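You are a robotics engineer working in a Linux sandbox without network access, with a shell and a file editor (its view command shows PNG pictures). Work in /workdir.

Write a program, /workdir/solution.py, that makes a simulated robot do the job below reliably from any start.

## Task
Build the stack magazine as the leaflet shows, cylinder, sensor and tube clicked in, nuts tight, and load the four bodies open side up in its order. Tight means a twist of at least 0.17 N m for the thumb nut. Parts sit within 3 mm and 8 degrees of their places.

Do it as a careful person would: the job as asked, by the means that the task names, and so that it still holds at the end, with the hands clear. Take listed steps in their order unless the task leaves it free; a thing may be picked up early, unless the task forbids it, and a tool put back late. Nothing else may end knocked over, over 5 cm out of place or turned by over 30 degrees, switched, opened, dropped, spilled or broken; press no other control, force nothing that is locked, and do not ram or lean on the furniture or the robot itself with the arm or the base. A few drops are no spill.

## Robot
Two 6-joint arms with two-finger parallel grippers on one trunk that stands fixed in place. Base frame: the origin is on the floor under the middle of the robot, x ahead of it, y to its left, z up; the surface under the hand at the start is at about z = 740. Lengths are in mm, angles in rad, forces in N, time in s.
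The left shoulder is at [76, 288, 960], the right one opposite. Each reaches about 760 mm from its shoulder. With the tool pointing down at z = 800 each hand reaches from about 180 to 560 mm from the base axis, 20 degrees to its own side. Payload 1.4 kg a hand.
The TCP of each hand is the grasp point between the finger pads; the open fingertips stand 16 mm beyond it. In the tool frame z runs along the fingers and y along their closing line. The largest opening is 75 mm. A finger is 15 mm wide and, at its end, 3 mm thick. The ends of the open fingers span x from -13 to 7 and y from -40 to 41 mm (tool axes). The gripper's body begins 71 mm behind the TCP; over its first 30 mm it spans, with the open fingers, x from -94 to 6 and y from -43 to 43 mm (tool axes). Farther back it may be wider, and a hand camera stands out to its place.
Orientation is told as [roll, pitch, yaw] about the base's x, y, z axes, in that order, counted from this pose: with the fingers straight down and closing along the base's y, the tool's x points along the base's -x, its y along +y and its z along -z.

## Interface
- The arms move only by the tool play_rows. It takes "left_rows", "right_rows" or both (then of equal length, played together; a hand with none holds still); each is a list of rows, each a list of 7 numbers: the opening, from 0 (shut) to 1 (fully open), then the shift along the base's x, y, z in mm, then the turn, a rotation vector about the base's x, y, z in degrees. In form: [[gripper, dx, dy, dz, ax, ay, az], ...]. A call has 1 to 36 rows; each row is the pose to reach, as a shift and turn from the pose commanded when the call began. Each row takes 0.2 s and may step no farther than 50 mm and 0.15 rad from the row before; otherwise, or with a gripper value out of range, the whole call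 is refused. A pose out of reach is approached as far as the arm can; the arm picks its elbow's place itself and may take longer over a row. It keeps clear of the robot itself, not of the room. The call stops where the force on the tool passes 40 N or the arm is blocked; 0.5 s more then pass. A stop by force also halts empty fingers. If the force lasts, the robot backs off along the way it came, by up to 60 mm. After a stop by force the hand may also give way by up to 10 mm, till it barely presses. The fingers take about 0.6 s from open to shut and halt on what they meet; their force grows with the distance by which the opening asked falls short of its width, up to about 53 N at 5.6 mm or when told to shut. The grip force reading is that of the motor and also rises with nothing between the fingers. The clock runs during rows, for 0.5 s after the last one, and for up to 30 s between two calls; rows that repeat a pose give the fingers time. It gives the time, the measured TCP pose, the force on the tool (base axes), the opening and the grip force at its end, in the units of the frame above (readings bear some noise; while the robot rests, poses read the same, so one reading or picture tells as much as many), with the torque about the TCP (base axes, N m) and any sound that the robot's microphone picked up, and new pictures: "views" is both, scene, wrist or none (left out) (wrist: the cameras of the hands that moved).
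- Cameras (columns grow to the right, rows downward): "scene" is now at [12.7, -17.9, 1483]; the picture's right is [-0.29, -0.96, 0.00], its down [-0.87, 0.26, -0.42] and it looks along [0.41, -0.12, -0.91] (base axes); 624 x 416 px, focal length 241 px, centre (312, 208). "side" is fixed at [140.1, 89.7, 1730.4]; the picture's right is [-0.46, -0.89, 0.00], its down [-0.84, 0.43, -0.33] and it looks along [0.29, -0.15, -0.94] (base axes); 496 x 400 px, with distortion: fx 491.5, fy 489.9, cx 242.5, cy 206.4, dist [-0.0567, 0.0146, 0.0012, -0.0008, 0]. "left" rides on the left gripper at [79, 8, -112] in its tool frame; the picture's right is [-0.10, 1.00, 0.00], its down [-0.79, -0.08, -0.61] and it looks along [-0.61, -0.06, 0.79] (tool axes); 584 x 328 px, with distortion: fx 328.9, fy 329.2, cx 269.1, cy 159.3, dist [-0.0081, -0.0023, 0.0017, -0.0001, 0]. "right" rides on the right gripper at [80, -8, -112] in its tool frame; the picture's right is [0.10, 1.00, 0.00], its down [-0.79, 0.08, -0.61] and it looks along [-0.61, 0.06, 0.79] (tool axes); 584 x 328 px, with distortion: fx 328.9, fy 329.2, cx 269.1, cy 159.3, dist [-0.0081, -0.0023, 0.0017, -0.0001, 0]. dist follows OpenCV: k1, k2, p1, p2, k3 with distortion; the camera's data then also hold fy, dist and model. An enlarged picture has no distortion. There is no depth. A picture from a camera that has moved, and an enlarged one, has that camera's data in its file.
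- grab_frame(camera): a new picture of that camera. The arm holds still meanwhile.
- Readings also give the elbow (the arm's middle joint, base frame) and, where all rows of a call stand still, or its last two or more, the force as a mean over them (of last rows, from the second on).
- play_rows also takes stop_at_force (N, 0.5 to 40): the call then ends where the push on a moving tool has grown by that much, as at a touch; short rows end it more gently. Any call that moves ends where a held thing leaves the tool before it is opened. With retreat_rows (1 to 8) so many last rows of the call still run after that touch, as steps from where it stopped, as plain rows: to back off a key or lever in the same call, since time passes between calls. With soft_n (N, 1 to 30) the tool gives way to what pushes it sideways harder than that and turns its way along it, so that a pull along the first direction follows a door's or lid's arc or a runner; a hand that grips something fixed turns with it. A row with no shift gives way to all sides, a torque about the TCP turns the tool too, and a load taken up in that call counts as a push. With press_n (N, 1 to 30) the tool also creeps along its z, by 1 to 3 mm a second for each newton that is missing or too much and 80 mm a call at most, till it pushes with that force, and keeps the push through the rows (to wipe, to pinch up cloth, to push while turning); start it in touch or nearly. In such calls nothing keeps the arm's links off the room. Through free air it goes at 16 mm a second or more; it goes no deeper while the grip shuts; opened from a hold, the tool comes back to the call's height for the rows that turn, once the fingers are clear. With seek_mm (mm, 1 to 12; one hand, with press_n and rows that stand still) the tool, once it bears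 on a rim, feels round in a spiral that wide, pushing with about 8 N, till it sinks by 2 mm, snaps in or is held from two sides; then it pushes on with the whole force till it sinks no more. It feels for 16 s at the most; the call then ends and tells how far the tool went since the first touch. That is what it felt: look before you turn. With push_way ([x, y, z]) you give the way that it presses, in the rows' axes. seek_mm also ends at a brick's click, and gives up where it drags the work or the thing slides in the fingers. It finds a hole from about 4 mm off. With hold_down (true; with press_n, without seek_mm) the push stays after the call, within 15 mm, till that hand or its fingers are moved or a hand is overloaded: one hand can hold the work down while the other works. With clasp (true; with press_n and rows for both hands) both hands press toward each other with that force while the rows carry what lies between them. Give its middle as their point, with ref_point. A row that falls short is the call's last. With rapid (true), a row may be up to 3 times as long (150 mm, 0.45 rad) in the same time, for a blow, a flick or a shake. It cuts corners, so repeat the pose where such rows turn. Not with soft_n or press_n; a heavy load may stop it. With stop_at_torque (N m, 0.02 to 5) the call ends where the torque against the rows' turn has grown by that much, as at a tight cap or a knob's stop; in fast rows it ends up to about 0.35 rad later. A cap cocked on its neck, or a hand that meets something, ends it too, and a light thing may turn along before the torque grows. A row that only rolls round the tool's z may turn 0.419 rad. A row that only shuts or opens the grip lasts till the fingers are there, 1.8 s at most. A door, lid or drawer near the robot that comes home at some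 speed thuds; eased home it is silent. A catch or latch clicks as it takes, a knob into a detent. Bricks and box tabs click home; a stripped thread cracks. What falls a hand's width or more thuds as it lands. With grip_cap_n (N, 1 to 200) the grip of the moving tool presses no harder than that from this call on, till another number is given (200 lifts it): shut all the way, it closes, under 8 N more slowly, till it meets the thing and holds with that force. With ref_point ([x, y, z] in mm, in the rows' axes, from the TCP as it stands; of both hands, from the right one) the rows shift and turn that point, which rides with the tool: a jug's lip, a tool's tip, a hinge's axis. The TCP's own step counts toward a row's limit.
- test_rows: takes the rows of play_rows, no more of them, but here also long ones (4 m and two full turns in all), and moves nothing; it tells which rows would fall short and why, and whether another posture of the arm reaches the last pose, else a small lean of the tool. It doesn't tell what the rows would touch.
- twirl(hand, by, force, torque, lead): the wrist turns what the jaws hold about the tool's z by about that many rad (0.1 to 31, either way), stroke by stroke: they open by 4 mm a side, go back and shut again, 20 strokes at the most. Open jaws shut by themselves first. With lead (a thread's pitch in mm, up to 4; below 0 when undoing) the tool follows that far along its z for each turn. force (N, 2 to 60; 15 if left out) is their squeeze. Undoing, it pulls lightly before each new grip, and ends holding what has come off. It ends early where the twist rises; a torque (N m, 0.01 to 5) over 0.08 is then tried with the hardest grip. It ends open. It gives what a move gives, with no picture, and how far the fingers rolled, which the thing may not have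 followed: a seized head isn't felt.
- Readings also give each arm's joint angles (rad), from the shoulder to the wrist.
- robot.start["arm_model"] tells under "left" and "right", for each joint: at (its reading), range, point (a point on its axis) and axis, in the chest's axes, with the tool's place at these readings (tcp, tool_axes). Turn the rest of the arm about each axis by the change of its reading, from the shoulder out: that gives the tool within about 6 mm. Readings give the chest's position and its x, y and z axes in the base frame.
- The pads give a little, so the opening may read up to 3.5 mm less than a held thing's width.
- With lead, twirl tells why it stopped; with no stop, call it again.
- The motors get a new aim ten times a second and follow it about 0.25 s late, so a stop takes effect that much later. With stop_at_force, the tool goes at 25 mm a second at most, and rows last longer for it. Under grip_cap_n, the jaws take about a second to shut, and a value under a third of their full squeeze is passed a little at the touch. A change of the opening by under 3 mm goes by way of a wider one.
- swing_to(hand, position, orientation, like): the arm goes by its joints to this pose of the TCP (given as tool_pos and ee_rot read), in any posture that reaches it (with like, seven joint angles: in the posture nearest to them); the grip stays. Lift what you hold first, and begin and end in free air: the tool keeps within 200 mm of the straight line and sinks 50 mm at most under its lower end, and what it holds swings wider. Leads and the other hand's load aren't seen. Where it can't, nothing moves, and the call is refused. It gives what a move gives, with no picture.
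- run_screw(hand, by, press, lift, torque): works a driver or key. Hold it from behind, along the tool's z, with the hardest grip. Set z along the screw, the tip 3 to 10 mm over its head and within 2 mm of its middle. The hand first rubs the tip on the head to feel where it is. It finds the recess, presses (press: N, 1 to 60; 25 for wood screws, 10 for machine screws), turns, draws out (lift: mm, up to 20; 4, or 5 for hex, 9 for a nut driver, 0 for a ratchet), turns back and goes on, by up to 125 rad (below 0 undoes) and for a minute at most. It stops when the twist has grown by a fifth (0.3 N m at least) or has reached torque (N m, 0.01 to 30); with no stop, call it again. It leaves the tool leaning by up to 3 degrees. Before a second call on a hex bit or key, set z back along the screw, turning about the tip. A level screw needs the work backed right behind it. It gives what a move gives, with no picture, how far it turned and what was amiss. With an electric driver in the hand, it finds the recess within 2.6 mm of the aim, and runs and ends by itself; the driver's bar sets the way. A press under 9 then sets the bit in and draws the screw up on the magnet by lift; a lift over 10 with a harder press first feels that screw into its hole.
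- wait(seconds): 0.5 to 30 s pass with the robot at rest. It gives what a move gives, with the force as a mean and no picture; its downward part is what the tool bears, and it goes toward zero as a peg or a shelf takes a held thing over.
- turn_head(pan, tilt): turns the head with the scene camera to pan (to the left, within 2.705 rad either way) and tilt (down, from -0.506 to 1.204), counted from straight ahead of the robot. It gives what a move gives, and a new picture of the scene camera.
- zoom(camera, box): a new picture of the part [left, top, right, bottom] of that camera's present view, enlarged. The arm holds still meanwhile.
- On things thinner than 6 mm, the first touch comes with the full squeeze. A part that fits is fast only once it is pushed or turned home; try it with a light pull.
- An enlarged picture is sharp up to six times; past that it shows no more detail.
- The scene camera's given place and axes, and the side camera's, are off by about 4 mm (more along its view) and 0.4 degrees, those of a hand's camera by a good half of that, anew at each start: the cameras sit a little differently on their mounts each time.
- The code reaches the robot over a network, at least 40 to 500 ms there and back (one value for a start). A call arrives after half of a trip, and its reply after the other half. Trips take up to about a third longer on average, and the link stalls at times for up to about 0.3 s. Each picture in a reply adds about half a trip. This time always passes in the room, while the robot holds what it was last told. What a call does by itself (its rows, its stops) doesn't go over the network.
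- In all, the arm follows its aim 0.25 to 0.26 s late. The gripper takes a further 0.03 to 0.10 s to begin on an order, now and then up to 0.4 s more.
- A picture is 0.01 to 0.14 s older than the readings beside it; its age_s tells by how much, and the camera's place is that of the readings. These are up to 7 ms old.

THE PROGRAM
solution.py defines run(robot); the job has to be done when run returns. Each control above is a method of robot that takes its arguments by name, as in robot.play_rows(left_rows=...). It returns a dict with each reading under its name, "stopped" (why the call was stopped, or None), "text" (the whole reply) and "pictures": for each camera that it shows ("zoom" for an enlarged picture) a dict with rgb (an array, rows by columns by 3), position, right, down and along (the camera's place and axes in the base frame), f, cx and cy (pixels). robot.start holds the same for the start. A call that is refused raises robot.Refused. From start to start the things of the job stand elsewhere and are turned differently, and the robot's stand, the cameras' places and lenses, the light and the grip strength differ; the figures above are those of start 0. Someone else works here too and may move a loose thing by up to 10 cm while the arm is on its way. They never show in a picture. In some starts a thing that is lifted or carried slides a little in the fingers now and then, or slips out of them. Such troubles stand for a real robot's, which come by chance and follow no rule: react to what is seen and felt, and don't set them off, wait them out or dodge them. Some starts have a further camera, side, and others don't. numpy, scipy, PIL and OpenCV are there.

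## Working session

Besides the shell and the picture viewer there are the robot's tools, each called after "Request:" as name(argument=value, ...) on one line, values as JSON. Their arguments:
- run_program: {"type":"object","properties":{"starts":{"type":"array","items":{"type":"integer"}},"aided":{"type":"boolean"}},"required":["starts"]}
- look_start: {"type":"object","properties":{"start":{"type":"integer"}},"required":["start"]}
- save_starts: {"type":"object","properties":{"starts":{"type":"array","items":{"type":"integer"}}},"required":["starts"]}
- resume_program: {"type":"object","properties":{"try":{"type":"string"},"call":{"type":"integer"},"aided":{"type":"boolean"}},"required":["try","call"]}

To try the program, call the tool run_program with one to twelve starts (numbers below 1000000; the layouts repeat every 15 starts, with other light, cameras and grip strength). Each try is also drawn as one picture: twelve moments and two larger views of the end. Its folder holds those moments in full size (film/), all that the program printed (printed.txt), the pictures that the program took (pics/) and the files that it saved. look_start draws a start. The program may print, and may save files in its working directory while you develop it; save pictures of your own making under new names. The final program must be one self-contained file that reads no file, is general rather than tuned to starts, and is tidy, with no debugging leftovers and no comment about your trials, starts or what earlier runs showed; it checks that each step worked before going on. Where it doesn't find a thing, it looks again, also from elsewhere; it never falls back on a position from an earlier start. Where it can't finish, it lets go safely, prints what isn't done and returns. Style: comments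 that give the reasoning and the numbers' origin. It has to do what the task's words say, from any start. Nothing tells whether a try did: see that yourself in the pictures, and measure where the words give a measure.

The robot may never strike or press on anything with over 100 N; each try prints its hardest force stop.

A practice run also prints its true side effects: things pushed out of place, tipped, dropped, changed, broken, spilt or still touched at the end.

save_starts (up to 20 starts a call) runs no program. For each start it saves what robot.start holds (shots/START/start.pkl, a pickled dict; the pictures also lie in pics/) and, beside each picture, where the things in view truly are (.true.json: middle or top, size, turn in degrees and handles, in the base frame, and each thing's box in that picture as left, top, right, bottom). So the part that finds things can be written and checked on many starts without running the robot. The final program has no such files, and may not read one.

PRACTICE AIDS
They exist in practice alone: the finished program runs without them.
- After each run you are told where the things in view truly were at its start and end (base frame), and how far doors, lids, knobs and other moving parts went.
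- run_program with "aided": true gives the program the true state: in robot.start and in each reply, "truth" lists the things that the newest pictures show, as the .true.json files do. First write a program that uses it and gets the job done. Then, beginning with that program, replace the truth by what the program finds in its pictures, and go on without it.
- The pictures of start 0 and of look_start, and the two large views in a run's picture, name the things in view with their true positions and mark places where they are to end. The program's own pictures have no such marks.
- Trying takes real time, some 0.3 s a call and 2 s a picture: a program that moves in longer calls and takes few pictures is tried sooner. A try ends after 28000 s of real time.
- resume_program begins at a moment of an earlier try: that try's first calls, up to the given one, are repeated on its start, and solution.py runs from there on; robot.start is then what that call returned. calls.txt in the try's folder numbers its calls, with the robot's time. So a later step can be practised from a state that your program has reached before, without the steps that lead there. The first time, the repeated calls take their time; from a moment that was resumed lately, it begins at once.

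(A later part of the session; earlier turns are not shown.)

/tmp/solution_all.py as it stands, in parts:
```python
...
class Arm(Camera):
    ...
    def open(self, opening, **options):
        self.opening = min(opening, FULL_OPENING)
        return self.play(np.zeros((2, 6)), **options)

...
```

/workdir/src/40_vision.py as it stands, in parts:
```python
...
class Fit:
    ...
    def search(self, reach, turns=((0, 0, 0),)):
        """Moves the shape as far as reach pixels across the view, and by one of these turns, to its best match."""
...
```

Request:
run_program(starts=[82,83,84,85,86,87,88,89,90,91,92,93])

```text
start 82: the program ran to its end; ended at 1260 s after 385 calls; force stops 0; side effects: none; picture: runs/052_start82/film.png
truly, at the start (base frame, mm): magazine base middle [472.0, -5.0, 771.0], turned -84.0 degrees; pusher block middle [337.0, 282.0, 751.0], turned 82.0 degrees; tube bridge middle [281.0, 45.0, 747.0], turned -49.0 degrees; wide-bore cylinder body middle [422.0, -245.0, 752.0], turned 74.0 degrees; wide-bore cylinder body middle [532.0, -193.0, 752.0], turned 179.0 degrees; wide-bore cylinder body middle [447.0, -178.0, 752.0], turned -72.0 degrees; wide-bore cylinder body middle [650.0, -271.0, 752.0], turned -1.0 degrees; feed cylinder middle [401.0, 197.0, 756.0], turned 84.0 degrees; light sensor middle [313.0, 196.0, 761.0], turned -105.0 degrees; thumb nut middle [566.0, -360.0, 746.0], turned 115.0 degrees; thumb nut middle [347.0, -146.0, 746.0], turned -7.0 degrees; stack tube middle [270.0, -157.0, 782.0], turned 9.0 degrees; magazine leaflet middle [709.0, 17.0, 873.0], turned -92.0 degrees
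truly, at the end (base frame, mm): magazine base middle [389.0, 0.0, 771.0], turned -51.0 degrees; pusher block middle [392.0, -3.0, 763.0], turned -52.0 degrees; tube bridge middle [361.0, 35.0, 785.0], turned -52.0 degrees; wide-bore cylinder body middle [362.0, 33.0, 764.0], turned 11.0 degrees; wide-bore cylinder body middle [360.0, 35.0, 789.0], turned 6.0 degrees; wide-bore cylinder body middle [361.0, 35.0, 814.0], turned -55.0 degrees; wide-bore cylinder body middle [360.0, 35.0, 839.0], turned -19.0 degrees; feed cylinder middle [429.0, -51.0, 774.0], turned -52.0 degrees; light sensor middle [364.0, 105.0, 769.0], turned -51.0 degrees; thumb nut middle [315.0, -1.0, 798.0], turned 38.0 degrees; thumb nut middle [406.0, 71.0, 798.0], turned 40.0 degrees; stack tube middle [361.0, 35.0, 824.0], turned 93.0 degrees
The stack magazine is built and loaded.
calls 385 t 1260.3

start 83: the program ran to its end; ended at 2605 s after 793 calls; force stops 0; side effects: none; picture: runs/052_start83/film.png
truly, at the start (base frame, mm): magazine base middle [531.0, -1.0, 771.0], turned -96.0 degrees; pusher block middle [555.0, 301.0, 751.0], turned 76.0 degrees; tube bridge middle [378.0, 60.0, 747.0], turned -6.0 degrees; wide-bore cylinder body middle [546.0, -245.0, 752.0], turned -42.0 degrees; wide-bore cylinder body middle [353.0, -229.0, 752.0], turned -151.0 degrees; wide-bore cylinder body middle [587.0, -354.0, 752.0], turned 146.0 degrees; wide-bore cylinder body middle [440.0, -381.0, 752.0], turned -162.0 degrees; feed cylinder middle [407.0, 188.0, 756.0], turned 19.0 degrees; light sensor middle [296.0, 232.0, 761.0], turned -31.0 degrees; thumb nut middle [275.0, 9.0, 746.0], turned -63.0 degrees; thumb nut middle [360.0, -409.0, 746.0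], turned 133.0 degrees; stack tube middle [455.0, -224.0, 782.0], turned 7.0 degrees
truly, at the end (base frame, mm): magazine base middle [431.0, -20.0, 771.0], turned -53.0 degrees; pusher block middle [434.0, -24.0, 763.0], turned -53.0 degrees; tube bridge middle [405.0, 16.0, 785.0], turned 127.0 degrees; wide-bore cylinder body middle [405.0, 14.0, 839.0], turned 151.0 degrees; wide-bore cylinder body middle [404.0, 16.0, 789.0], turned 89.0 degrees; wide-bore cylinder body middle [405.0, 16.0, 814.0], turned -12.0 degrees; wide-bore cylinder body middle [405.0, 15.0, 764.0], turned -136.0 degrees; feed cylinder middle [471.0, -72.0, 775.0], turned -53.0 degrees; light sensor middle [409.0, 86.0, 769.0], turned -52.0 degrees; thumb nut middle [450.0, 51.0, 798.0], turned 36.0 degrees; thumb nut middle [358.0, -20.0, 798.0], turned -67.0 degrees; stack tube middle [405.0, 16.0, 824.0], turned -99.0 degrees
Trouble: the purple body hasn't dropped to its place.
Trouble: the purple body hasn't dropped to its place.
Trouble: the purple body hasn't dropped to its place.
Trouble: the purple body hasn't dropped to its place.
Trouble: the tube isn't where it was expected.
The stack magazine is built and loaded.
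calls 793 t 2605.3

start 84: the program ran to its end; ended at 26 s after 62 calls; force stops 0; side effects: none; picture: runs/052_start84/film.png
truly, at the start (base frame, mm): magazine base middle [633.0, 49.0, 771.0], turned -85.0 degrees; pusher block middle [480.0, 141.0, 751.0], turned -119.0 degrees; tube bridge middle [432.0, 22.0, 747.0], turned -134.0 degrees; wide-bore cylinder body middle [514.0, -218.0, 752.0], turned -138.0 degrees; wide-bore cylinder body middle [677.0, -159.0, 752.0], turned 76.0 degrees; wide-bore cylinder body middle [417.0, -124.0, 752.0], turned -90.0 degrees; wide-bore cylinder body middle [443.0, -351.0, 752.0], turned 81.0 degrees; feed cylinder middle [626.0, 265.0, 756.0], turned -9.0 degrees; light sensor middle [541.0, 245.0, 761.0], turned 28.0 degrees; thumb nut middle [381.0, -219.0, 746.0], turned -29.0 degrees; thumb nut middle [472.0, -156.0, 746.0], turned -3.0 degrees; stack tube middle [592.0, -146.0, 782.0], turned 140.0 degrees
truly, at the end (base frame, mm): magazine base middle [633.0, 49.0, 771.0], turned -85.0 degrees; pusher block middle [480.0, 141.0, 751.0], turned -119.0 degrees; tube bridge middle [432.0, 22.0, 747.0], turned -134.0 degrees; wide-bore cylinder body middle [514.0, -218.0, 752.0], turned -138.0 degrees; wide-bore cylinder body middle [677.0, -159.0, 752.0], turned 76.0 degrees; wide-bore cylinder body middle [417.0, -124.0, 752.0], turned -90.0 degrees; wide-bore cylinder body middle [443.0, -351.0, 752.0], turned 81.0 degrees; feed cylinder middle [626.0, 265.0, 756.0], turned -9.0 degrees; light sensor middle [541.0, 245.0, 761.0], turned 28.0 degrees; thumb nut middle [381.0, -219.0, 746.0], turned -29.0 degrees; thumb nut middle [472.0, -156.0, 746.0], turned -3.0 degrees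; stack tube middle [592.0, -146.0, 782.0], turned 140.0 degrees
Trouble: the leaflet can't be read.
Trouble: the leaflet can't be read.
Trouble: the leaflet can't be read.
Trouble: the leaflet can't be read.
Trouble: the leaflet can't be read.
Trouble: the leaflet can't be read.
Not done: any step
calls 62 t 24.6

start 85: the program ran to its end; ended at 1375 s after 383 calls; force stops 0; side effects: none; picture: runs/052_start85/film.png
truly, at the start (base frame, mm): magazine base middle [505.0, 43.0, 771.0], turned -87.0 degrees; pusher block middle [327.0, 236.0, 751.0], turned 49.0 degrees; tube bridge middle [330.0, 114.0, 747.0], turned -120.0 degrees; wide-bore cylinder body middle [472.0, -156.0, 752.0], turned -154.0 degrees; wide-bore cylinder body middle [372.0, 6.0, 752.0], turned -113.0 degrees; wide-bore cylinder body middle [398.0, -154.0, 752.0], turned 5.0 degrees; wide-bore cylinder body middle [586.0, -264.0, 752.0], turned 53.0 degrees; feed cylinder middle [566.0, 324.0, 756.0], turned -171.0 degrees; light sensor middle [464.0, 239.0, 761.0], turned -150.0 degrees; thumb nut middle [389.0, 202.0, 746.0], turned 66.0 degrees; thumb nut middle [371.0, -347.0, 746.0], turned -19.0 degrees; stack tube middle [277.0, -14.0, 782.0], turned -116.0 degrees
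truly, at the end (base frame, mm): magazine base middle [422.0, 25.0, 771.0], turned -50.0 degrees; pusher block middle [425.0, 22.0, 763.0], turned -50.0 degrees; tube bridge middle [394.0, 60.0, 785.0], turned -50.0 degrees; wide-bore cylinder body middle [394.0, 60.0, 764.0], turned -130.0 degrees; wide-bore cylinder body middle [394.0, 60.0, 789.0], turned -114.0 degrees; wide-bore cylinder body middle [395.0, 61.0, 814.0], turned 11.0 degrees; wide-bore cylinder body middle [394.0, 59.0, 839.0], turned 98.0 degrees; feed cylinder middle [463.0, -24.0, 774.0], turned -50.0 degrees; light sensor middle [395.0, 130.0, 769.0], turned -50.0 degrees; thumb nut middle [438.0, 97.0, 798.0], turned 6.0 degrees; thumb nut middle [349.0, 23.0, 798.0], turned -167.0 degrees; stack tube middle [394.0, 60.0, 824.0], turned 7.0 degrees
The stack magazine is built and loaded.
calls 383 t 1374.4

start 86: the program ran to its end; ended at 1406 s after 451 calls; force stops 0; side effects: none; picture: runs/052_start86/film.png
truly, at the start (base frame, mm): magazine base middle [576.0, 112.0, 771.0], turned 89.0 degrees; pusher block middle [433.0, 271.0, 751.0], turned -25.0 degrees; tube bridge middle [402.0, 169.0, 747.0], turned 73.0 degrees; wide-bore cylinder body middle [439.0, 31.0, 752.0], turned 3.0 degrees; wide-bore cylinder body middle [432.0, -57.0, 752.0], turned -60.0 degrees; wide-bore cylinder body middle [515.0, -72.0, 752.0], turned -75.0 degrees; wide-bore cylinder body middle [348.0, -129.0, 752.0], turned 114.0 degrees; feed cylinder middle [616.0, 367.0, 756.0], turned 6.0 degrees; light sensor middle [561.0, 282.0, 761.0], turned -176.0 degrees; thumb nut middle [457.0, -260.0, 746.0], turned 172.0 degrees; thumb nut middle [614.0, -106.0, 746.0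], turned 93.0 degrees; stack tube middle [463.0, -316.0, 782.0], turned 79.0 degrees
truly, at the end (base frame, mm): magazine base middle [433.0, 132.0, 771.0], turned 25.0 degrees; pusher block middle [437.0, 133.0, 763.0], turned 26.0 degrees; tube bridge middle [393.0, 112.0, 785.0], turned 25.0 degrees; wide-bore cylinder body middle [392.0, 111.0, 839.0], turned -135.0 degrees; wide-bore cylinder body middle [394.0, 112.0, 789.0], turned 115.0 degrees; wide-bore cylinder body middle [392.0, 111.0, 814.0], turned -90.0 degrees; wide-bore cylinder body middle [392.0, 113.0, 764.0], turned -171.0 degrees; feed cylinder middle [492.0, 159.0, 774.0], turned 26.0 degrees; light sensor middle [325.0, 131.0, 769.0], turned 25.0 degrees; thumb nut middle [368.0, 165.0, 798.0], turned -149.0 degrees; thumb nut middle [418.0, 60.0, 798.0], turned 61.0 degrees; stack tube middle [393.0, 112.0, 824.0], turned -25.0 degrees
Trouble: the nut isn't where it was expected.
Trouble: the nut isn't where it was expected.
The stack magazine is built and loaded.
calls 451 t 1406.3

start 87: the program ran to its end; ended at 1798 s after 501 calls; force stops 0; side effects: none; picture: runs/052_start87/film.png
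truly, at the start (base frame, mm): magazine base middle [483.0, 30.0, 771.0], turned -85.0 degrees; pusher block middle [423.0, 243.0, 751.0], turned 59.0 degrees; tube bridge middle [338.0, 41.0, 747.0], turned -1.0 degrees; wide-bore cylinder body middle [431.0, -196.0, 752.0], turned -133.0 degrees; wide-bore cylinder body middle [383.0, -368.0, 752.0], turned -110.0 degrees; wide-bore cylinder body middle [497.0, -297.0, 752.0], turned -51.0 degrees; wide-bore cylinder body middle [347.0, -207.0, 752.0], turned 20.0 degrees; feed cylinder middle [597.0, -8.0, 756.0], turned -87.0 degrees; light sensor middle [297.0, -66.0, 761.0], turned 60.0 degrees; thumb nut middle [270.0, 43.0, 746.0], turned 175.0 degrees; thumb nut middle [363.0, -293.0, 746.0], turned -108.0 degrees; stack tube middle [580.0, -178.0, 782.0], turned -159.0 degrees
truly, at the end (base frame, mm): magazine base middle [432.0, -19.0, 771.0], turned -47.0 degrees; pusher block middle [435.0, -22.0, 763.0], turned -47.0 degrees; tube bridge middle [402.0, 14.0, 785.0], turned -47.0 degrees; wide-bore cylinder body middle [402.0, 14.0, 764.0], turned -11.0 degrees; wide-bore cylinder body middle [403.0, 14.0, 789.0], turned 104.0 degrees; wide-bore cylinder body middle [402.0, 15.0, 814.0], turned 179.0 degrees; wide-bore cylinder body middle [402.0, 14.0, 839.0], turned 103.0 degrees; feed cylinder middle [476.0, -66.0, 775.0], turned -47.0 degrees; light sensor middle [399.0, 84.0, 769.0], turned -47.0 degrees; thumb nut middle [444.0, 53.0, 798.0], turned 88.0 degrees; thumb nut middle [359.0, -26.0, 798.0], turned -101.0 degrees; stack tube middle [402.0, 14.0, 824.0], turned 57.0 degrees
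Trouble: the fingers didn't close squarely on the cylinder.
Trouble: the purple body hasn't dropped to its place.
The stack magazine is built and loaded.
calls 501 t 1797.8

start 88: the program ran to its end; ended at 1418 s after 418 calls; force stops 0; side effects: none; picture: runs/052_start88/film.png
truly, at the start (base frame, mm): magazine base middle [575.0, 40.0, 771.0], turned 95.0 degrees; pusher block middle [372.0, 194.0, 751.0], turned 26.0 degrees; tube bridge middle [359.0, 57.0, 747.0], turned 11.0 degrees; wide-bore cylinder body middle [650.0, -253.0, 752.0], turned 105.0 degrees; wide-bore cylinder body middle [355.0, -243.0, 752.0], turned 176.0 degrees; wide-bore cylinder body middle [388.0, -312.0, 752.0], turned -61.0 degrees; wide-bore cylinder body middle [566.0, -208.0, 752.0], turned -11.0 degrees; feed cylinder middle [442.0, 174.0, 756.0], turned -95.0 degrees; light sensor middle [450.0, -87.0, 761.0], turned -177.0 degrees; thumb nut middle [451.0, -253.0, 746.0], turned 40.0 degrees; thumb nut middle [444.0, 38.0, 746.0], turned -43.0 degrees; stack tube middle [381.0, -124.0, 782.0], turned -101.0 degrees
truly, at the end (base frame, mm): magazine base middle [420.0, 5.0, 771.0], turned 69.0 degrees; pusher block middle [421.0, 9.0, 763.0], turned 69.0 degrees; tube bridge middle [404.0, -37.0, 785.0], turned -111.0 degrees; wide-bore cylinder body middle [403.0, -37.0, 839.0], turned 131.0 degrees; wide-bore cylinder body middle [403.0, -37.0, 789.0], turned 168.0 degrees; wide-bore cylinder body middle [403.0, -38.0, 814.0], turned -59.0 degrees; wide-bore cylinder body middle [404.0, -36.0, 764.0], turned 9.0 degrees; feed cylinder middle [443.0, 66.0, 774.0], turned 70.0 degrees; light sensor middle [342.0, -70.0, 769.0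], turned 69.0 degrees; thumb nut middle [350.0, -16.0, 798.0], turned 14.0 degrees; thumb nut middle [458.0, -57.0, 798.0], turned -58.0 degrees; stack tube middle [404.0, -37.0, 824.0], turned -67.0 degrees
The stack magazine is built and loaded.
calls 418 t 1417.6

start 89: the program ran to its end; ended at 1788 s after 565 calls; force stops 0; side effects: none; picture: runs/052_start89/film.png
truly, at the start (base frame, mm): magazine base middle [468.0, 61.0, 771.0], turned 96.0 degrees; pusher block middle [364.0, 253.0, 751.0], turned -7.0 degrees; tube bridge middle [312.0, 88.0, 747.0], turned -26.0 degrees; wide-bore cylinder body middle [462.0, -210.0, 752.0], turned 32.0 degrees; wide-bore cylinder body middle [306.0, -192.0, 752.0], turned -154.0 degrees; wide-bore cylinder body middle [384.0, -217.0, 752.0], turned 58.0 degrees; wide-bore cylinder body middle [333.0, -364.0, 752.0], turned 59.0 degrees; feed cylinder middle [476.0, 217.0, 756.0], turned 1.0 degrees; light sensor middle [335.0, -75.0, 761.0], turned -115.0 degrees; thumb nut middle [302.0, -22.0, 746.0], turned -25.0 degrees; thumb nut middle [298.0, -280.0, 746.0], turned -85.0 degrees; stack tube middle [506.0, -120.0, 782.0], turned 54.0 degrees
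truly, at the end (base frame, mm): magazine base middle [393.0, 33.0, 771.0], turned 68.0 degrees; pusher block middle [395.0, 36.0, 763.0], turned 68.0 degrees; tube bridge middle [377.0, -9.0, 785.0], turned -112.0 degrees; wide-bore cylinder body middle [376.0, -10.0, 839.0], turned -106.0 degrees; wide-bore cylinder body middle [377.0, -9.0, 789.0], turned -18.0 degrees; wide-bore cylinder body middle [378.0, -9.0, 814.0], turned 57.0 degrees; wide-bore cylinder body middle [376.0, -10.0, 764.0], turned -140.0 degrees; feed cylinder middle [418.0, 92.0, 774.0], turned 68.0 degrees; light sensor middle [314.0, -41.0, 769.0], turned 68.0 degrees; thumb nut middle [323.0, 13.0, 798.0], turned -61.0 degrees; thumb nut middle [430.0, -31.0, 798.0], turned 79.0 degrees; stack tube middle [377.0, -9.0, 824.0], turned 117.0 degrees
Trouble: the pusher isn't where it was expected.
Trouble: the purple body hasn't dropped to its place.
Trouble: the purple body hasn't dropped to its place.
The stack magazine is built and loaded.
calls 565 t 1788.2

start 90: the program ran to its end; ended at 1586 s after 487 calls; force stops 0; side effects: none; picture: runs/052_start90/film.png
truly, at the start (base frame, mm): magazine base middle [515.0, 23.0, 771.0], turned -102.0 degrees; pusher block middle [536.0, 229.0, 751.0], turned -124.0 degrees; tube bridge middle [356.0, 146.0, 747.0], turned 164.0 degrees; wide-bore cylinder body middle [357.0, -107.0, 752.0], turned -95.0 degrees; wide-bore cylinder body middle [270.0, -98.0, 752.0], turned 69.0 degrees; wide-bore cylinder body middle [352.0, -302.0, 752.0], turned -130.0 degrees; wide-bore cylinder body middle [330.0, -193.0, 752.0], turned 10.0 degrees; feed cylinder middle [336.0, 17.0, 756.0], turned 29.0 degrees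; light sensor middle [256.0, 142.0, 761.0], turned -49.0 degrees; thumb nut middle [527.0, -346.0, 746.0], turned -159.0 degrees; thumb nut middle [491.0, -295.0, 746.0], turned 17.0 degrees; stack tube middle [521.0, -224.0, 782.0], turned 147.0 degrees
truly, at the end (base frame, mm): magazine base middle [423.0, 6.0, 771.0], turned -63.0 degrees; pusher block middle [425.0, 2.0, 763.0], turned -63.0 degrees; tube bridge middle [404.0, 46.0, 785.0], turned -63.0 degrees; wide-bore cylinder body middle [403.0, 46.0, 764.0], turned 89.0 degrees; wide-bore cylinder body middle [404.0, 45.0, 789.0], turned 71.0 degrees; wide-bore cylinder body middle [403.0, 46.0, 814.0], turned 99.0 degrees; wide-bore cylinder body middle [404.0, 47.0, 839.0], turned -121.0 degrees; feed cylinder middle [453.0, -52.0, 774.0], turned -63.0 degrees; light sensor middle [420.0, 114.0, 769.0], turned -63.0 degrees; thumb nut middle [351.0, 20.0, 798.0], turned -124.0 degrees; thumb nut middle [455.0, 72.0, 798.0], turned -139.0 degrees; stack tube middle [404.0, 46.0, 824.0], turned -19.0 degrees; magazine leaflet middle [748.0, 38.0, 873.0], turned -94.0 degrees
Trouble: the purple body hasn't dropped to its place.
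Trouble: the right arm was held up (short of its goal).
Trouble: the right arm was held up (short of its goal).
Trouble: the right arm was held up (short of its goal).
Trouble: the right arm was held up (short of its goal).
Trouble: the right arm was held up (short of its goal).
Trouble: the right arm was held up (short of its goal).
Not done: any step
calls 487 t 1586.0

start 91: the program ran to its end; ended at 1143 s after 351 calls; force stops 0; side effects: none; picture: runs/052_start91/film.png
truly, at the start (base frame, mm): magazine base middle [501.0, 109.0, 771.0], turned 85.0 degrees; pusher block middle [329.0, 312.0, 751.0], turned 146.0 degrees; tube bridge middle [305.0, 72.0, 747.0], turned -5.0 degrees; wide-bore cylinder body middle [498.0, -380.0, 752.0], turned -73.0 degrees; wide-bore cylinder body middle [323.0, -239.0, 752.0], turned 119.0 degrees; wide-bore cylinder body middle [390.0, -364.0, 752.0], turned -37.0 degrees; wide-bore cylinder body middle [367.0, -158.0, 752.0], turned -22.0 degrees; feed cylinder middle [464.0, 302.0, 756.0], turned -22.0 degrees; light sensor middle [381.0, 206.0, 761.0], turned 57.0 degrees; thumb nut middle [315.0, 228.0, 746.0], turned -33.0 degrees; thumb nut middle [315.0, -47.0, 746.0], turned 121.0 degrees; stack tube middle [449.0, -138.0, 782.0], turned 127.0 degrees; magazine leaflet middle [738.0, 90.0, 873.0], turned -97.0 degrees
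truly, at the end (base frame, mm): magazine base middle [417.0, 80.0, 771.0], turned 59.0 degrees; pusher block middle [419.0, 84.0, 763.0], turned 59.0 degrees; tube bridge middle [394.0, 42.0, 785.0], turned 59.0 degrees; wide-bore cylinder body middle [395.0, 41.0, 839.0], turned 138.0 degrees; wide-bore cylinder body middle [394.0, 42.0, 789.0], turned -117.0 degrees; wide-bore cylinder body middle [395.0, 42.0, 814.0], turned 98.0 degrees; wide-bore cylinder body middle [396.0, 43.0, 764.0], turned -146.0 degrees; feed cylinder middle [450.0, 136.0, 774.0], turned 59.0 degrees; light sensor middle [327.0, 20.0, 769.0], turned 59.0 degrees; thumb nut middle [344.0, 72.0, 798.0], turned -80.0 degrees; thumb nut middle [443.0, 12.0, 798.0], turned -136.0 degrees; stack tube middle [394.0, 42.0, 824.0], turned 133.0 degrees
The stack magazine is built and loaded.
calls 351 t 1142.7

start 92: the program ran to its end; ended at 1325 s after 483 calls; force stops 0; side effects: none; picture: runs/052_start92/film.png
truly, at the start (base frame, mm): magazine base middle [476.0, -64.0, 771.0], turned 94.0 degrees; pusher block middle [301.0, 61.0, 751.0], turned 3.0 degrees; tube bridge middle [449.0, 173.0, 747.0], turned 168.0 degrees; wide-bore cylinder body middle [451.0, -368.0, 752.0], turned -108.0 degrees; wide-bore cylinder body middle [377.0, -374.0, 752.0], turned -164.0 degrees; wide-bore cylinder body middle [305.0, -147.0, 752.0], turned 4.0 degrees; wide-bore cylinder body middle [344.0, -60.0, 752.0], turned 126.0 degrees; feed cylinder middle [405.0, 299.0, 756.0], turned 6.0 degrees; light sensor middle [535.0, 162.0, 761.0], turned 40.0 degrees; thumb nut middle [347.0, 121.0, 746.0], turned 13.0 degrees; thumb nut middle [471.0, -308.0, 746.0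], turned -86.0 degrees; stack tube middle [540.0, -262.0, 782.0], turned 141.0 degrees
truly, at the end (base frame, mm): magazine base middle [446.0, -59.0, 771.0], turned 79.0 degrees; pusher block middle [448.0, -54.0, 763.0], turned 79.0 degrees; tube bridge middle [438.0, -103.0, 785.0], turned -101.0 degrees; wide-bore cylinder body middle [451.0, -368.0, 752.0], turned -108.0 degrees; wide-bore cylinder body middle [377.0, -374.0, 752.0], turned -164.0 degrees; wide-bore cylinder body middle [305.0, -147.0, 752.0], turned 4.0 degrees; wide-bore cylinder body middle [365.0, -268.0, 752.0], turned 128.0 degrees; feed cylinder middle [459.0, 5.0, 774.0], turned 79.0 degrees; light sensor middle [383.0, -146.0, 769.0], turned 79.0 degrees; thumb nut middle [347.0, 121.0, 746.0], turned 13.0 degrees; thumb nut middle [381.0, -92.0, 798.0], turned 91.0 degrees; stack tube middle [540.0, -262.0, 782.0], turned 141.0 degrees
Trouble: the nut doesn't get tight.
Trouble: the nut doesn't get tight.
Trouble: the nut doesn't get tight.
Trouble: no hand has room to turn the nut.
Trouble: no hand has room to turn the nut.
Trouble: no hand has room to turn the nut.
Not done: nut, nut, tube, purple body, yellow body, teal body, purple body
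calls 483 t 1320.9

start 93: the program ran to its end; ended at 1224 s after 398 calls; force stops 1, the hardest at 40 N; side effects: none; picture: runs/052_start93/film.png
truly, at the start (base frame, mm): magazine base middle [558.0, 58.0, 771.0], turned -73.0 degrees; pusher block middle [428.0, 302.0, 751.0], turned 119.0 degrees; tube bridge middle [362.0, 70.0, 747.0], turned -2.0 degrees; wide-bore cylinder body middle [335.0, -218.0, 752.0], turned 103.0 degrees; wide-bore cylinder body middle [494.0, -128.0, 752.0], turned 21.0 degrees; wide-bore cylinder body middle [456.0, -201.0, 752.0], turned 65.0 degrees; wide-bore cylinder body middle [430.0, -127.0, 752.0], turned -84.0 degrees; feed cylinder middle [653.0, 314.0, 756.0], turned -4.0 degrees; light sensor middle [570.0, 231.0, 761.0], turned 19.0 degrees; thumb nut middle [410.0, 223.0, 746.0], turned 154.0 degrees; thumb nut middle [310.0, 191.0, 746.0], turned 10.0 degrees; stack tube middle [571.0, -147.0, 782.0], turned 3.0 degrees
truly, at the end (base frame, mm): magazine base middle [469.0, 14.0, 771.0], turned -37.0 degrees; pusher block middle [472.0, 11.0, 763.0], turned -37.0 degrees; tube bridge middle [434.0, 41.0, 785.0], turned -37.0 degrees; wide-bore cylinder body middle [433.0, 40.0, 840.0], turned -24.0 degrees; wide-bore cylinder body middle [435.0, 42.0, 790.0], turned -120.0 degrees; wide-bore cylinder body middle [434.0, 42.0, 815.0], turned 107.0 degrees; wide-bore cylinder body middle [433.0, 40.0, 764.0], turned -90.0 degrees; feed cylinder middle [520.0, -25.0, 774.0], turned -37.0 degrees; light sensor middle [419.0, 110.0, 769.0], turned -36.0 degrees; thumb nut middle [468.0, 87.0, 798.0], turned 133.0 degrees; thumb nut middle [398.0, -5.0, 798.0], turned 139.0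 degrees; stack tube middle [434.0, 41.0, 824.0], turned -122.0 degrees
Trouble: the nut isn't where it was expected.
Trouble: the right arm was held up (stopped in row 4 (right hand): the force on the tool passed its limit at 40 N (the readings are from after the stop); the commanded pose is now the measured one).
The stack magazine is built and loaded.
calls 398 t 1223.6
```

```bash
cd /workdir
for s in 83 87 89 90; do echo == $s; grep -n -E "===== purple|TROUBLE|  body|lift out" -A0 runs/052_start$s/trace.txt | sed 's/  */ /g' | cut -c1-150 | head -34; done
```

```text
== 83
127:[335 1108s] ===== purple body:r lean 10/10 w40 cost 0.5 from [ 437. -381.] to [400. 16.] 87
--
144:[376 1256s] body 0.88 [-44.71 -0.55 33.73] base [428. -19.9 740. ] yaw -52.7 tilt 0.0 
145:[378 1262s] body 0.89 [-44.86 -0.63 33.74] base [428. -19.9 740. ] yaw -52.6 tilt 0.0 
146:[380 1268s] body 0.88 [-44.75 -0.43 33.82] base [428. -19.9 740. ] yaw -52.6 tilt 0.0 
147:[380 1268s] !!!!! TROUBLE the purple body hasn't dropped to its place < run run work new confirm_top
--
153:[395 1303s] lift out tube 46.8 
--
157:[407 1344s] lift out purple body 38.7 
--
192:[443 1459s] ===== purple body:l lean 0/0 w40 cost 0.4 from [306. -58.] to [401. 17.] 147
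--
198:[458 1505s] body 0.86 [-45.16 -0.61 38.6 ] base [428.5 -18.2 740. ] yaw -52.8 tilt 0.0 
199:[460 1511s] body 0.86 [-45.12 -0.59 38.25] base [428.5 -18.1 740. ] yaw -52.8 tilt 0.0 
200:[462 1516s] body 0.89 [-45.06 -0.84 37.54] base [428.6 -18.2 740. ] yaw -52.7 tilt 0.0 
201:[462 1516s] !!!!! TROUBLE the purple body hasn't dropped to its place < run run work new confirm_top
--
207:[479 1557s] lift out tube 46.5 
--
211:[491 1598s] lift out purple body 38.7 
--
241:[528 1716s] ===== purple body:l lean 0/0 w40 cost 0.5 from [507. 90.] to [400. 17.] 147
--
246:[543 1768s] body 0.87 [-44.68 -0.39 37.24] base [427.5 -18.5 740. ] yaw -52.8 tilt 0.0 
247:[545 1774s] body 0.83 [-44.99 -0.5 37.4 ] base [427.6 -18.6 740. ] yaw -52.8 tilt 0.0 
248:[547 1780s] body 0.86 [-44.86 -0.6 37.37] base [427.6 -18.6 740. ] yaw -52.7 tilt 0.0 
249:[547 1780s] !!!!! TROUBLE the purple body hasn't dropped to its place < run run work new confirm_top
--
255:[565 1824s] lift out tube 46.8 
--
260:[577 1866s] lift out purple body 38.8 
--
291:[618 2003s] ===== purple body:l lean 5/5 w40 cost 0.5 from [484. 119.] to [399. 16.] -53
== 87
34:[36 153s] !!!!! TROUBLE the fingers didn't close squarely on the cylinder < work bring_base relocate new take
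--
150:[341 1228s] ===== purple body:r lean 10/10 w40 cost 0.6 from [ 430. -196.] to [399. 12.] -6
--
155:[354 1275s] body 0.84 [-45.09 -0.66 37.21] base [429.9 -19.8 740. ] yaw -45.9 tilt 0.0 
156:[356 1282s] body 0.89 [-45.25 -0.52 37.13] base [429.8 -19.8 740. ] yaw -46.0 tilt 0.0 
157:[358 1290s] body 0.82 [-45.21 -0.54 35.95] base [429.7 -19.8 740. ] yaw -46.0 tilt 0.0 
158:[358 1290s] !!!!! TROUBLE the purple body hasn't dropped to its place < run run work new confirm_top
--
164:[372 1322s] lift out tube 46.7 
--
168:[384 1369s] lift out purple body 38.5 
--
200:[421 1498s] ===== purple body:l lean 5/5 w40 cost 0.4 from [456. 117.] to [401. 14.] 153
--
211:[448 1597s] body 0.53 [-44.5 0.67 13.12] base [431.7 -18.9 740. ] yaw -47.0 tilt 0.0 
212:[450 1604s] body 1.00 [-44.52 0.58 12.51] base [431.7 -19. 740. ] yaw -47.0 tilt 0.0 
--
218:[466 1659s] body 0.93 [-43.85 0.25 37.83] base [431.9 -18.9 740. ] yaw -47.1 tilt 0.0 
--
224:[482 1722s] body 0.92 [-45.11 0.1 64.36] base [431.8 -18.8 740. ] yaw -47.1 tilt 0.0 
225:[482 1722s] ===== purple body:r lean 5/5 w40 cost 0.5 from [ 347. -208.] to [401. 14.] 93
--
230:[497 1776s] body 0.94 [-44.48 0.11 88.97] base [432. -18.8 740. ] yaw -47.1 tilt 0.0 
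231:[500 1788s] body 1.00 [-45.08 0.47 12.5 ] base [432. -18.8 740. ] yaw -47.1 tilt 0.0 
== 89
50:[58 217s] !!!!! TROUBLE the pusher isn't where it was expected < work fill new take sight
--
131:[316 1018s] ===== purple body:r lean 0/0 w40 cost 0.3 from [ 334. -367.] to [375. -12.] 89
--
139:[336 1083s] body 0.92 [-45.02 0.47 37.18] base [391.6 30.3 740. ] yaw 68.7 tilt 0.0 
140:[338 1088s] body 0.89 [-44.96 0.65 36.71] base [391.6 30.3 740. ] yaw 68.6 tilt 0.0 
141:[340 1094s] body 0.85 [-45.01 0.69 38.18] base [391.6 30.3 740. ] yaw 68.6 tilt 0.0 
142:[340 1094s] !!!!! TROUBLE the purple body hasn't dropped to its place < run run work new confirm_top
--
148:[356 1126s] lift out tube 46.8 
--
153:[368 1168s] lift out purple body 38.2 
--
188:[408 1298s] ===== purple body:r lean 0/0 w40 cost 0.4 from [ 462. -211.] to [375. -11.] -152
--
199:[436 1396s] body 0.91 [-45.95 0.37 38.3 ] base [392.2 31.1 740. ] yaw 68.1 tilt 0.0 
200:[438 1401s] body 0.88 [-45.96 0.28 41.41] base [392.2 31.1 740. ] yaw 68.1 tilt 0.0 
201:[440 1407s] body 0.90 [-45.76 0.32 41.11] base [392.3 31.1 740. ] yaw 68.1 tilt 0.0 
202:[440 1407s] !!!!! TROUBLE the purple body hasn't dropped to its place < run run work new confirm_top
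--
208:[455 1438s] lift out tube 46.7 
--
212:[467 1477s] lift out purple body 38.8 
--
242:[502 1584s] ===== purple body:r lean 5/5 w40 cost 0.5 from [ 299. -120.] to [375. -11.] 88
--
247:[519 1638s] body 0.67 [-45.81 0.51 14.69] base [392.6 30.6 740. ] yaw 68.1 tilt 0.0 
248:[521 1644s] body 1.00 [-46.69 0.65 12.49] base [392.6 30.7 740. ] yaw 68.1 tilt 0.0 
--
254:[536 1693s] body 0.93 [-45.47 -0.59 36.81] base [392.9 30.6 740. ] yaw 68.0 tilt 0.0 
--
260:[549 1735s] body 0.91 [-44.67 -0.56 64.48] base [392.9 30.7 740. ] yaw 68.0 tilt 0.0 
261:[549 1735s] ===== purple body:r lean 10/10 w40 cost 0.5 from [473. -94.] to [376. -11.] 8
--
== 90
114:[326 1084s] ===== purple body:l lean 0/0 w40 cost 0.4 from [ 357. -107.] to [402. 42.] -3
--
121:[342 1135s] body 0.93 [-44.85 -0.78 34.64] base [423.8 4.4 740. ] yaw -63.0 tilt 0.0 
122:[344 1140s] body 0.88 [-44.85 -0.83 35.39] base [423.8 4.4 740. ] yaw -63.0 tilt 0.0 
123:[346 1146s] body 0.89 [-44.73 -0.74 37.99] base [423.8 4.4 740. ] yaw -63.0 tilt 0.0 
124:[346 1146s] !!!!! TROUBLE the purple body hasn't dropped to its place < run run work new confirm_top
--
135:[361 1180s] lift out tube 46.3 
--
139:[373 1221s] lift out purple body 38.9 
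--
176:[410 1343s] ===== purple body:l lean 0/0 w40 cost 0.3 from [397. 179.] to [404. 50.] 177
--
184:[430 1411s] body 0.50 [-45.44 0.2 14.76] base [425.1 9.6 740. ] yaw -62.8 tilt 0.0 
185:[432 1417s] body 0.89 [-46.28 0.02 12.55] base [425.2 9.5 740. ] yaw -62.8 tilt 0.0 
--
192:[446 1460s] body 0.86 [-44.08 0.18 38.94] base [425.5 9.8 740. ] yaw -62.8 tilt 0.0 
--
199:[461 1514s] body 0.92 [-45.61 0.04 64.08] base [425. 7.6 740. ] yaw -62.9 tilt 0.0 
200:[461 1514s] ===== purple body:r lean 5/5 w40 cost 0.4 from [ 331. -198.] to [405. 48.] -123
--
207:[478 1569s] body 0.85 [-45.48 0.91 89.28] base [425.1 6.6 740. ] yaw -63.0 tilt 0.0 
208:[480 1575s] body 1.00 [-46.19 -0.1 12.49] base [425. 6.5 740. ] yaw -63.0 tilt 0.0 
--
210:[481 1579s] !!!!! TROUBLE the right arm was held up (short of its goal) < run park travel follow play_poses
--
212:[482 1581s] !!!!! TROUBLE the right arm was held up (short of its goal) < survey park travel follow play_poses
--
214:[483 1582s] !!!!! TROUBLE the right arm was held up (short of its goal) < survey park travel follow play_poses
--
216:[484 1583s] !!!!! TROUBLE the right arm was held up (short of its goal) < survey park travel follow play_poses
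--
218:[485 1584s] !!!!! TROUBLE the right arm was held up (short of its goal) < survey park travel follow play_poses
--
```

View /workdir/runs/052_start90/film.png

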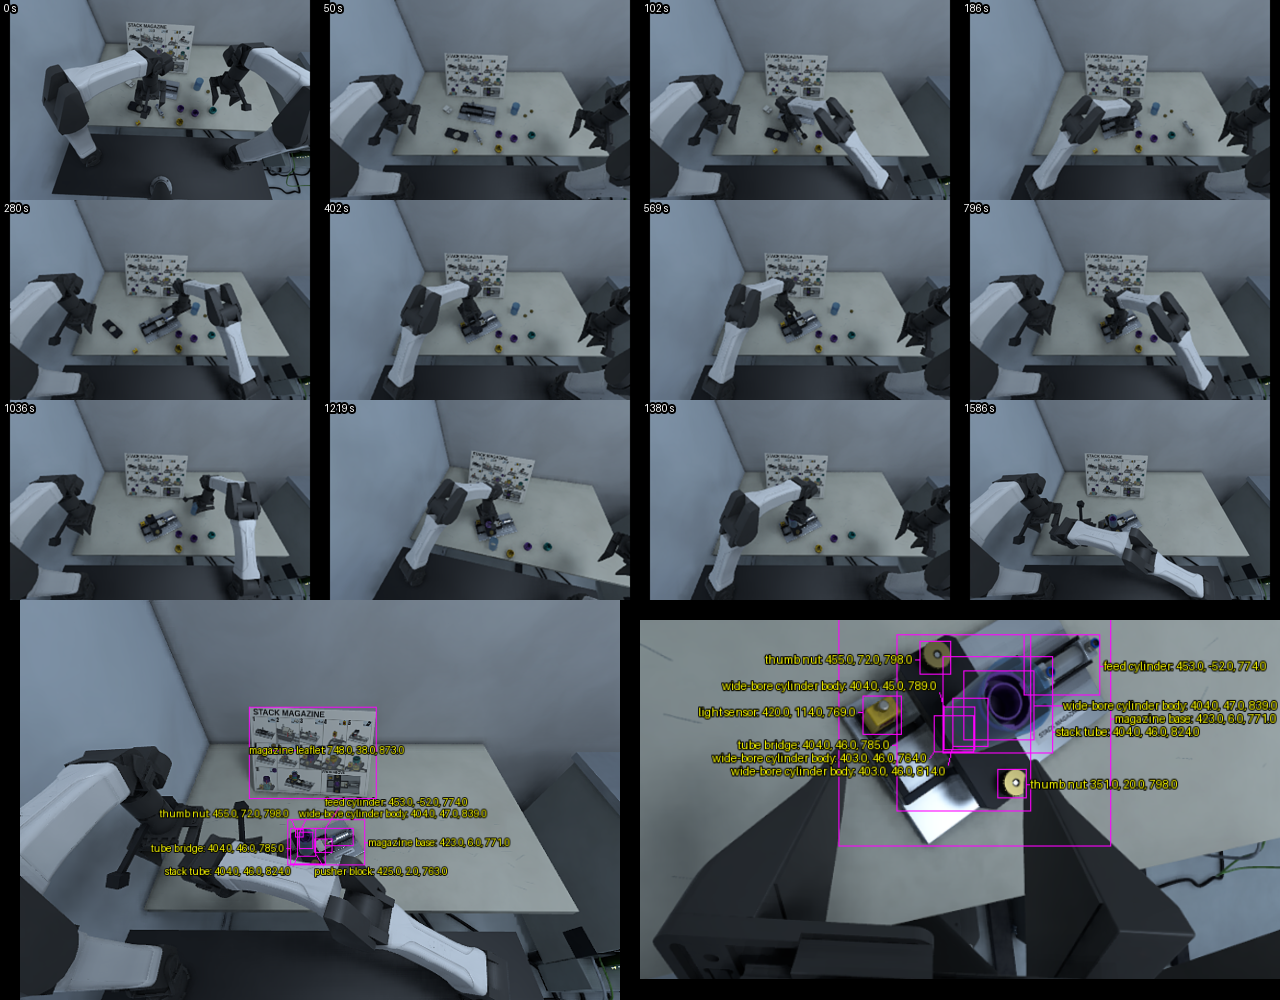

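```bash
cd /workdir; cat > /tmp/q.py <<'E'
import re,glob
for d in sorted(glob.glob('/workdir/runs/045_*')+glob.glob('/workdir/runs/052_*')):
    L=[re.sub(r' +',' ',l).replace('[ ','[') for l in open(d+'/trace.txt')]
    first=True
    for i,l in enumerate(L):
        if '===== tube' in l: first=True
        if '===== purple' in l and first:
            first=False
            j=i+1
            while j<len(L) and '] body ' not in L[j]: j+=1
            if j==len(L): continue
            at=[x for x in L[i:j] if '] at ' in x]; held=[x for x in L[i:j] if '] held' in x]
            m=re.search(r'body:(\w) lean (\S+).* (-?\d+)\s*$',l)
            print(d[-11:],l.split()[0],m.groups(),len(at),at[-1].split('at ')[1].strip(),'|',held[-1].split('d0')[-1].strip() if held else '','|',L[j].split('body ')[1].split('base')[0],L[j].split('yaw')[1].split()[0])
E
python3 /tmp/q.py; ls /tmp/src_* old -d
```

```text
045_start70 [314 ('r', '15/15', '29') 2 [0.5 -0.2 -0. ] [-0.2 -0.1 -0.1] F [0.6, 1.8, 0.6] | [326 1065s] held purple body d1 sup 0.80 [-0.2 0. -0.2] [-0. -0.3 -0. ] w 38.6 | 0.08 [-56.12 0. 12.51]  -51.5
045_start71 [352 ('l', '15/15', '25') 2 [0.6 0. 1. ] [0. -0. -0.3] F [0.1, 0.5, 0.3] | [364 1122s] held purple body d1 sup 0.84 [-0.6 0.1 -0.2] [-0.1 -0.8 0. ] w 38.5 | 1.00 [-46.22 0.44 12.48]  44.8
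045_start72 [282 ('r', '10/10', '15') 2 [0.2 0.1 1.2] [0.4 -0.1 0. ] F [0.8, 0.6, 0.8] | [293 963s] held purple body d1 sup 0.83 [-0.1 -0. 0.1] [0. -0.3 -0. ] w 38.6 | 0.97 [-45.76 -0.07 12.49]  -45.0
045_start73 [358 ('r', '5/5', '174') 2 [0.2 -0.3 0.7] [-0.1 -0.2 -0. ] F [-1.2, -0.5, -0.5] | [370 1226s] held purple body d1 sup 0.82 [0.1 -0.1 0.2] [-0. -0. 0.] w 38.7 | 0.61 [-45.61 0.06 12.49]  53.8
045_start74 [321 ('r', '0/0', '47') 2 [0.7 -0.1 1. ] [0. -0.1 -0.1] F [-0.8, 0.3, 0.5] | [333 1077s] held purple body d1 sup 0.80 [0. -0. -0.] [-0.1 -0.3 0. ] w 38.4 | 0.95 [-45.52 0.2 12.51]  66.6
045_start75 [363 ('l', '0/0', '-144') 1 [0.1 -0.1 1.4] [-0.2 -0. -0.2] F [-0.1, 0.4, 0.5] | [373 1205s] held purple body d1 sup 0.79 [0.3 0.1 0.3] [-0.1 -0.3 -0. ] w 38.8 | 0.91 [-45.01 -0.63 12.48]  -64.6
045_start76 [289 ('r', '5/5', '-2') 2 [-1.3 0.4 -1.7] [-0. -0.3 -0. ] F [1.0, 0.6, -0.3] | [300 1006s] held purple body d1 sup 0.77 [0.1 -0. -0.1] [0. -0.4 0. ] w 38.5 | 0.96 [-45.97 -0.24 12.49]  57.9
045_start77 [296 ('r', '0/0', '-101') 1 [0.1 -0.1 0.4] [0.1 0.1 -0. ] F [-1.1, 0.1, 0.6] | [301 1041s] held purple body d1 sup 0.73 [-0.4 -0.1 -0.7] [0.1 0.5 0. ] w 38.8 | 1.00 [-45.13 -0.65 12.52]  79.3
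045_start78 [293 ('r', '15/15', '-6') 3 [-0.2 0.5 0. ] [0. -0.1 -0.1] F [-2.4, -2.0, -1.0] | [311 1056s] held purple body d1 sup 0.87 [-0.8 0. -0.2] [-0.1 -0.8 0. ] w 38.7 | 1.00 [-45.72 0.11 12.51]  -46.4
045_start79 [326 ('l', '25/25', '45') 1 [-0.6 0.3 -0.8] [0.2 -0.1 -0. ] F [0.0, 0.8, 1.2] | [331 1060s] held purple body d1 sup 0.94 [0.3 0. -0.2] [0. -0.5 -0. ] w 38.8 | 0.92 [-44.23 0.04 12.52]  -75.0
045_start80 [386 ('r', '15/15', '47') 1 [0.4 0.3 2.2] [0.2 0.2 0. ] F [-1.0, 0.8, 0.5] | [392 1243s] held purple body d1 sup 0.94 [-1.2 0.1 -0.9] [0.3 -0.3 -0.1] w 39.1 | 0.97 [-43.51 -0.31 12.51]  -53.1
052_start82 [309 ('r', '5/5', '-50') 1 [1.1 -0.2 0.3] [0.1 -0.2 0. ] F [0.8, 1.1, -0.3] | sup 0.92 [-0.1 0. 0.4] [-0.1 0. 0. ] w 38.8 | 0.54 [-43.24 -0.64 12.84]  -50.3
052_start83 [335 ('r', '10/10', '87') 5 [0. 0.5 0.8] [-0. 0.1 0. ] F [-0.5, 0.5, 0.9] | sup 0.86 [-0.7 0. -0.4] [0.1 -0.8 -0. ] w 38.9 | 0.88 [-44.71 -0.55 33.73]  -52.7
052_start83 [443 ('l', '0/0', '147') 1 [-0.5 -0.1 0.5] [-0.3 -0.1 0.2] F [1.2, -0.4, 1.1] | sup 0.85 [0.4 0. -0.1] [0. -0.5 0. ] w 38.4 | 0.86 [-45.16 -0.61 38.6 ]  -52.8
052_start83 [528 ('l', '0/0', '147') 1 [-0.6 -0.1 -1. ] [-0.1 0. -0.2] F [0.9, -0.3, 0.0] | sup 0.88 [0.1 0.1 0. ] [-0. -0.3 -0. ] w 38.9 | 0.87 [-44.68 -0.39 37.24]  -52.8
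052_start83 [618 ('l', '5/5', '-53') 2 [-0.7 0.4 -0.7] [0. -0.3 0.1] F [0.8, -0.2, -0.1] | sup 0.83 [0.2 0. 0.1] [-0. -0.7 0. ] w 38.7 | 0.83 [-45.07 -0.82 38.01]  -52.8
052_start83 [722 ('l', '10/10', '47') 1 [-0.3 -0.1 -0.1] [0.2 0.1 -0.1] F [0.0, -0.2, 0.5] | sup 0.89 [-0.1 0. 0. ] [-0.1 -0.3 0. ] w 39.0 | 0.59 [-43.89 0.51 11.83]  -52.8
052_start85 [312 ('r', '15/15', '10') 2 [0.2 -0.2 1.2] [-0.3 -0. -0.1] F [0.7, 1.9, 0.3] | sup 0.82 [0.3 -0. 0.2] [0.2 -0.4 -0. ] w 39.1 | 0.70 [-44.74 0.64 12.43]  -50.4
052_start86 [372 ('l', '0/0', '65') 1 [-0.4 -0.2 0.1] [-0.2 -0. -0. ] F [-1.0, 0.9, -0.5] | sup 0.83 [-0. -0.1 0.3] [0.1 -0.5 0. ] w 38.4 | 0.56 [-45.44 1.03 11.1 ]  24.7
052_start87 [341 ('r', '10/10', '-6') 1 [0.6 -0.1 -0.8] [-0.1 -0.2 0. ] F [1.4, 1.9, 0.8] | sup 0.85 [0. 0. 0.] [0.1 -0.3 -0. ] w 38.8 | 0.84 [-45.09 -0.66 37.21]  -45.9
052_start87 [421 ('l', '5/5', '153') 3 [0.3 0.1 -0. ] [0.2 -0.2 -0.1] F [-0.9, 0.9, -0.5] | sup 0.86 [-0.4 0. 0.4] [0. 0.1 -0. ] w 38.8 | 0.53 [-44.5 0.67 13.12]  -47.0
052_start88 [351 ('r', '0/0', '9') 1 [-0.4 -0.3 -0.3] [-0. -0. -0.1] F [1.4, 0.6, 0.5] | sup 0.85 [0.1 0. 0.1] [-0.2 -0.1 -0. ] w 38.4 | 0.65 [-43.95 -0.72 15.92]  69.2
052_start89 [316 ('r', '0/0', '89') 2 [-0.8 0.3 -0.2] [-0. -0.3 0.1] F [0.4, 0.7, 0.8] | sup 0.90 [0.4 0. -0. ] [0. -0.1 -0. ] w 38.6 | 0.92 [-45.02 0.47 37.18]  68.7
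052_start89 [408 ('r', '0/0', '-152') 3 [0. -0.4 0.5] [-0.1 0. -0. ] F [-1.4, -1.4, -0.7] | sup 0.81 [-0.1 0. -0.5] [-0.1 -0.2 -0. ] w 38.8 | 0.91 [-45.95 0.37 38.3 ]  68.1
052_start89 [502 ('r', '5/5', '88') 1 [0.1 0.1 -0.5] [-0.2 -0.2 0.1] F [1.5, 0.6, 1.0] | sup 0.83 [-0.1 -0. -0.1] [0. -0.6 -0. ] w 38.8 | 0.67 [-45.81 0.51 14.69]  68.1
052_start90 [326 ('l', '0/0', '-3') 1 [0.3 0.2 -0.2] [-0.1 -0.2 -0.4] F [0.0, -0.5, 0.8] | sup 0.79 [0. 0.1 0. ] [-0.1 -0.1 -0. ] w 38.9 | 0.93 [-44.85 -0.78 34.64]  -63.0
052_start90 [410 ('l', '0/0', '177') 2 [-0.1 -0.2 0.6] [0. -0.3 0.1] F [0.6, -0.1, 0.3] | sup 0.85 [0.1 0.1 -0.1] [-0. -0.4 0. ] w 38.7 | 0.50 [-45.44 0.2 14.76]  -62.8
052_start91 [290 ('r', '5/5', '-121') 1 [0.5 -0.2 1. ] [-0.1 -0.1 -0.1] F [0.2, 0.3, 0.5] | sup 0.78 [0.3 -0. 0.5] [-0. 0.5 -0. ] w 38.6 | 0.52 [-43.35 -0.7 14.13]  59.3
052_start93 [333 ('r', '15/15', '3') 1 [0.1 0. -0.4] [-0.1 -0.2 -0.1] F [-0.4, 1.0, 0.2] | sup 0.94 [0.1 0. 0.1] [-0.3 -0.3 0.1] w 38.9 | 0.75 [-44.7 0.37 14.18]  -36.9
/tmp/src_0200
/tmp/src_0210
old
```

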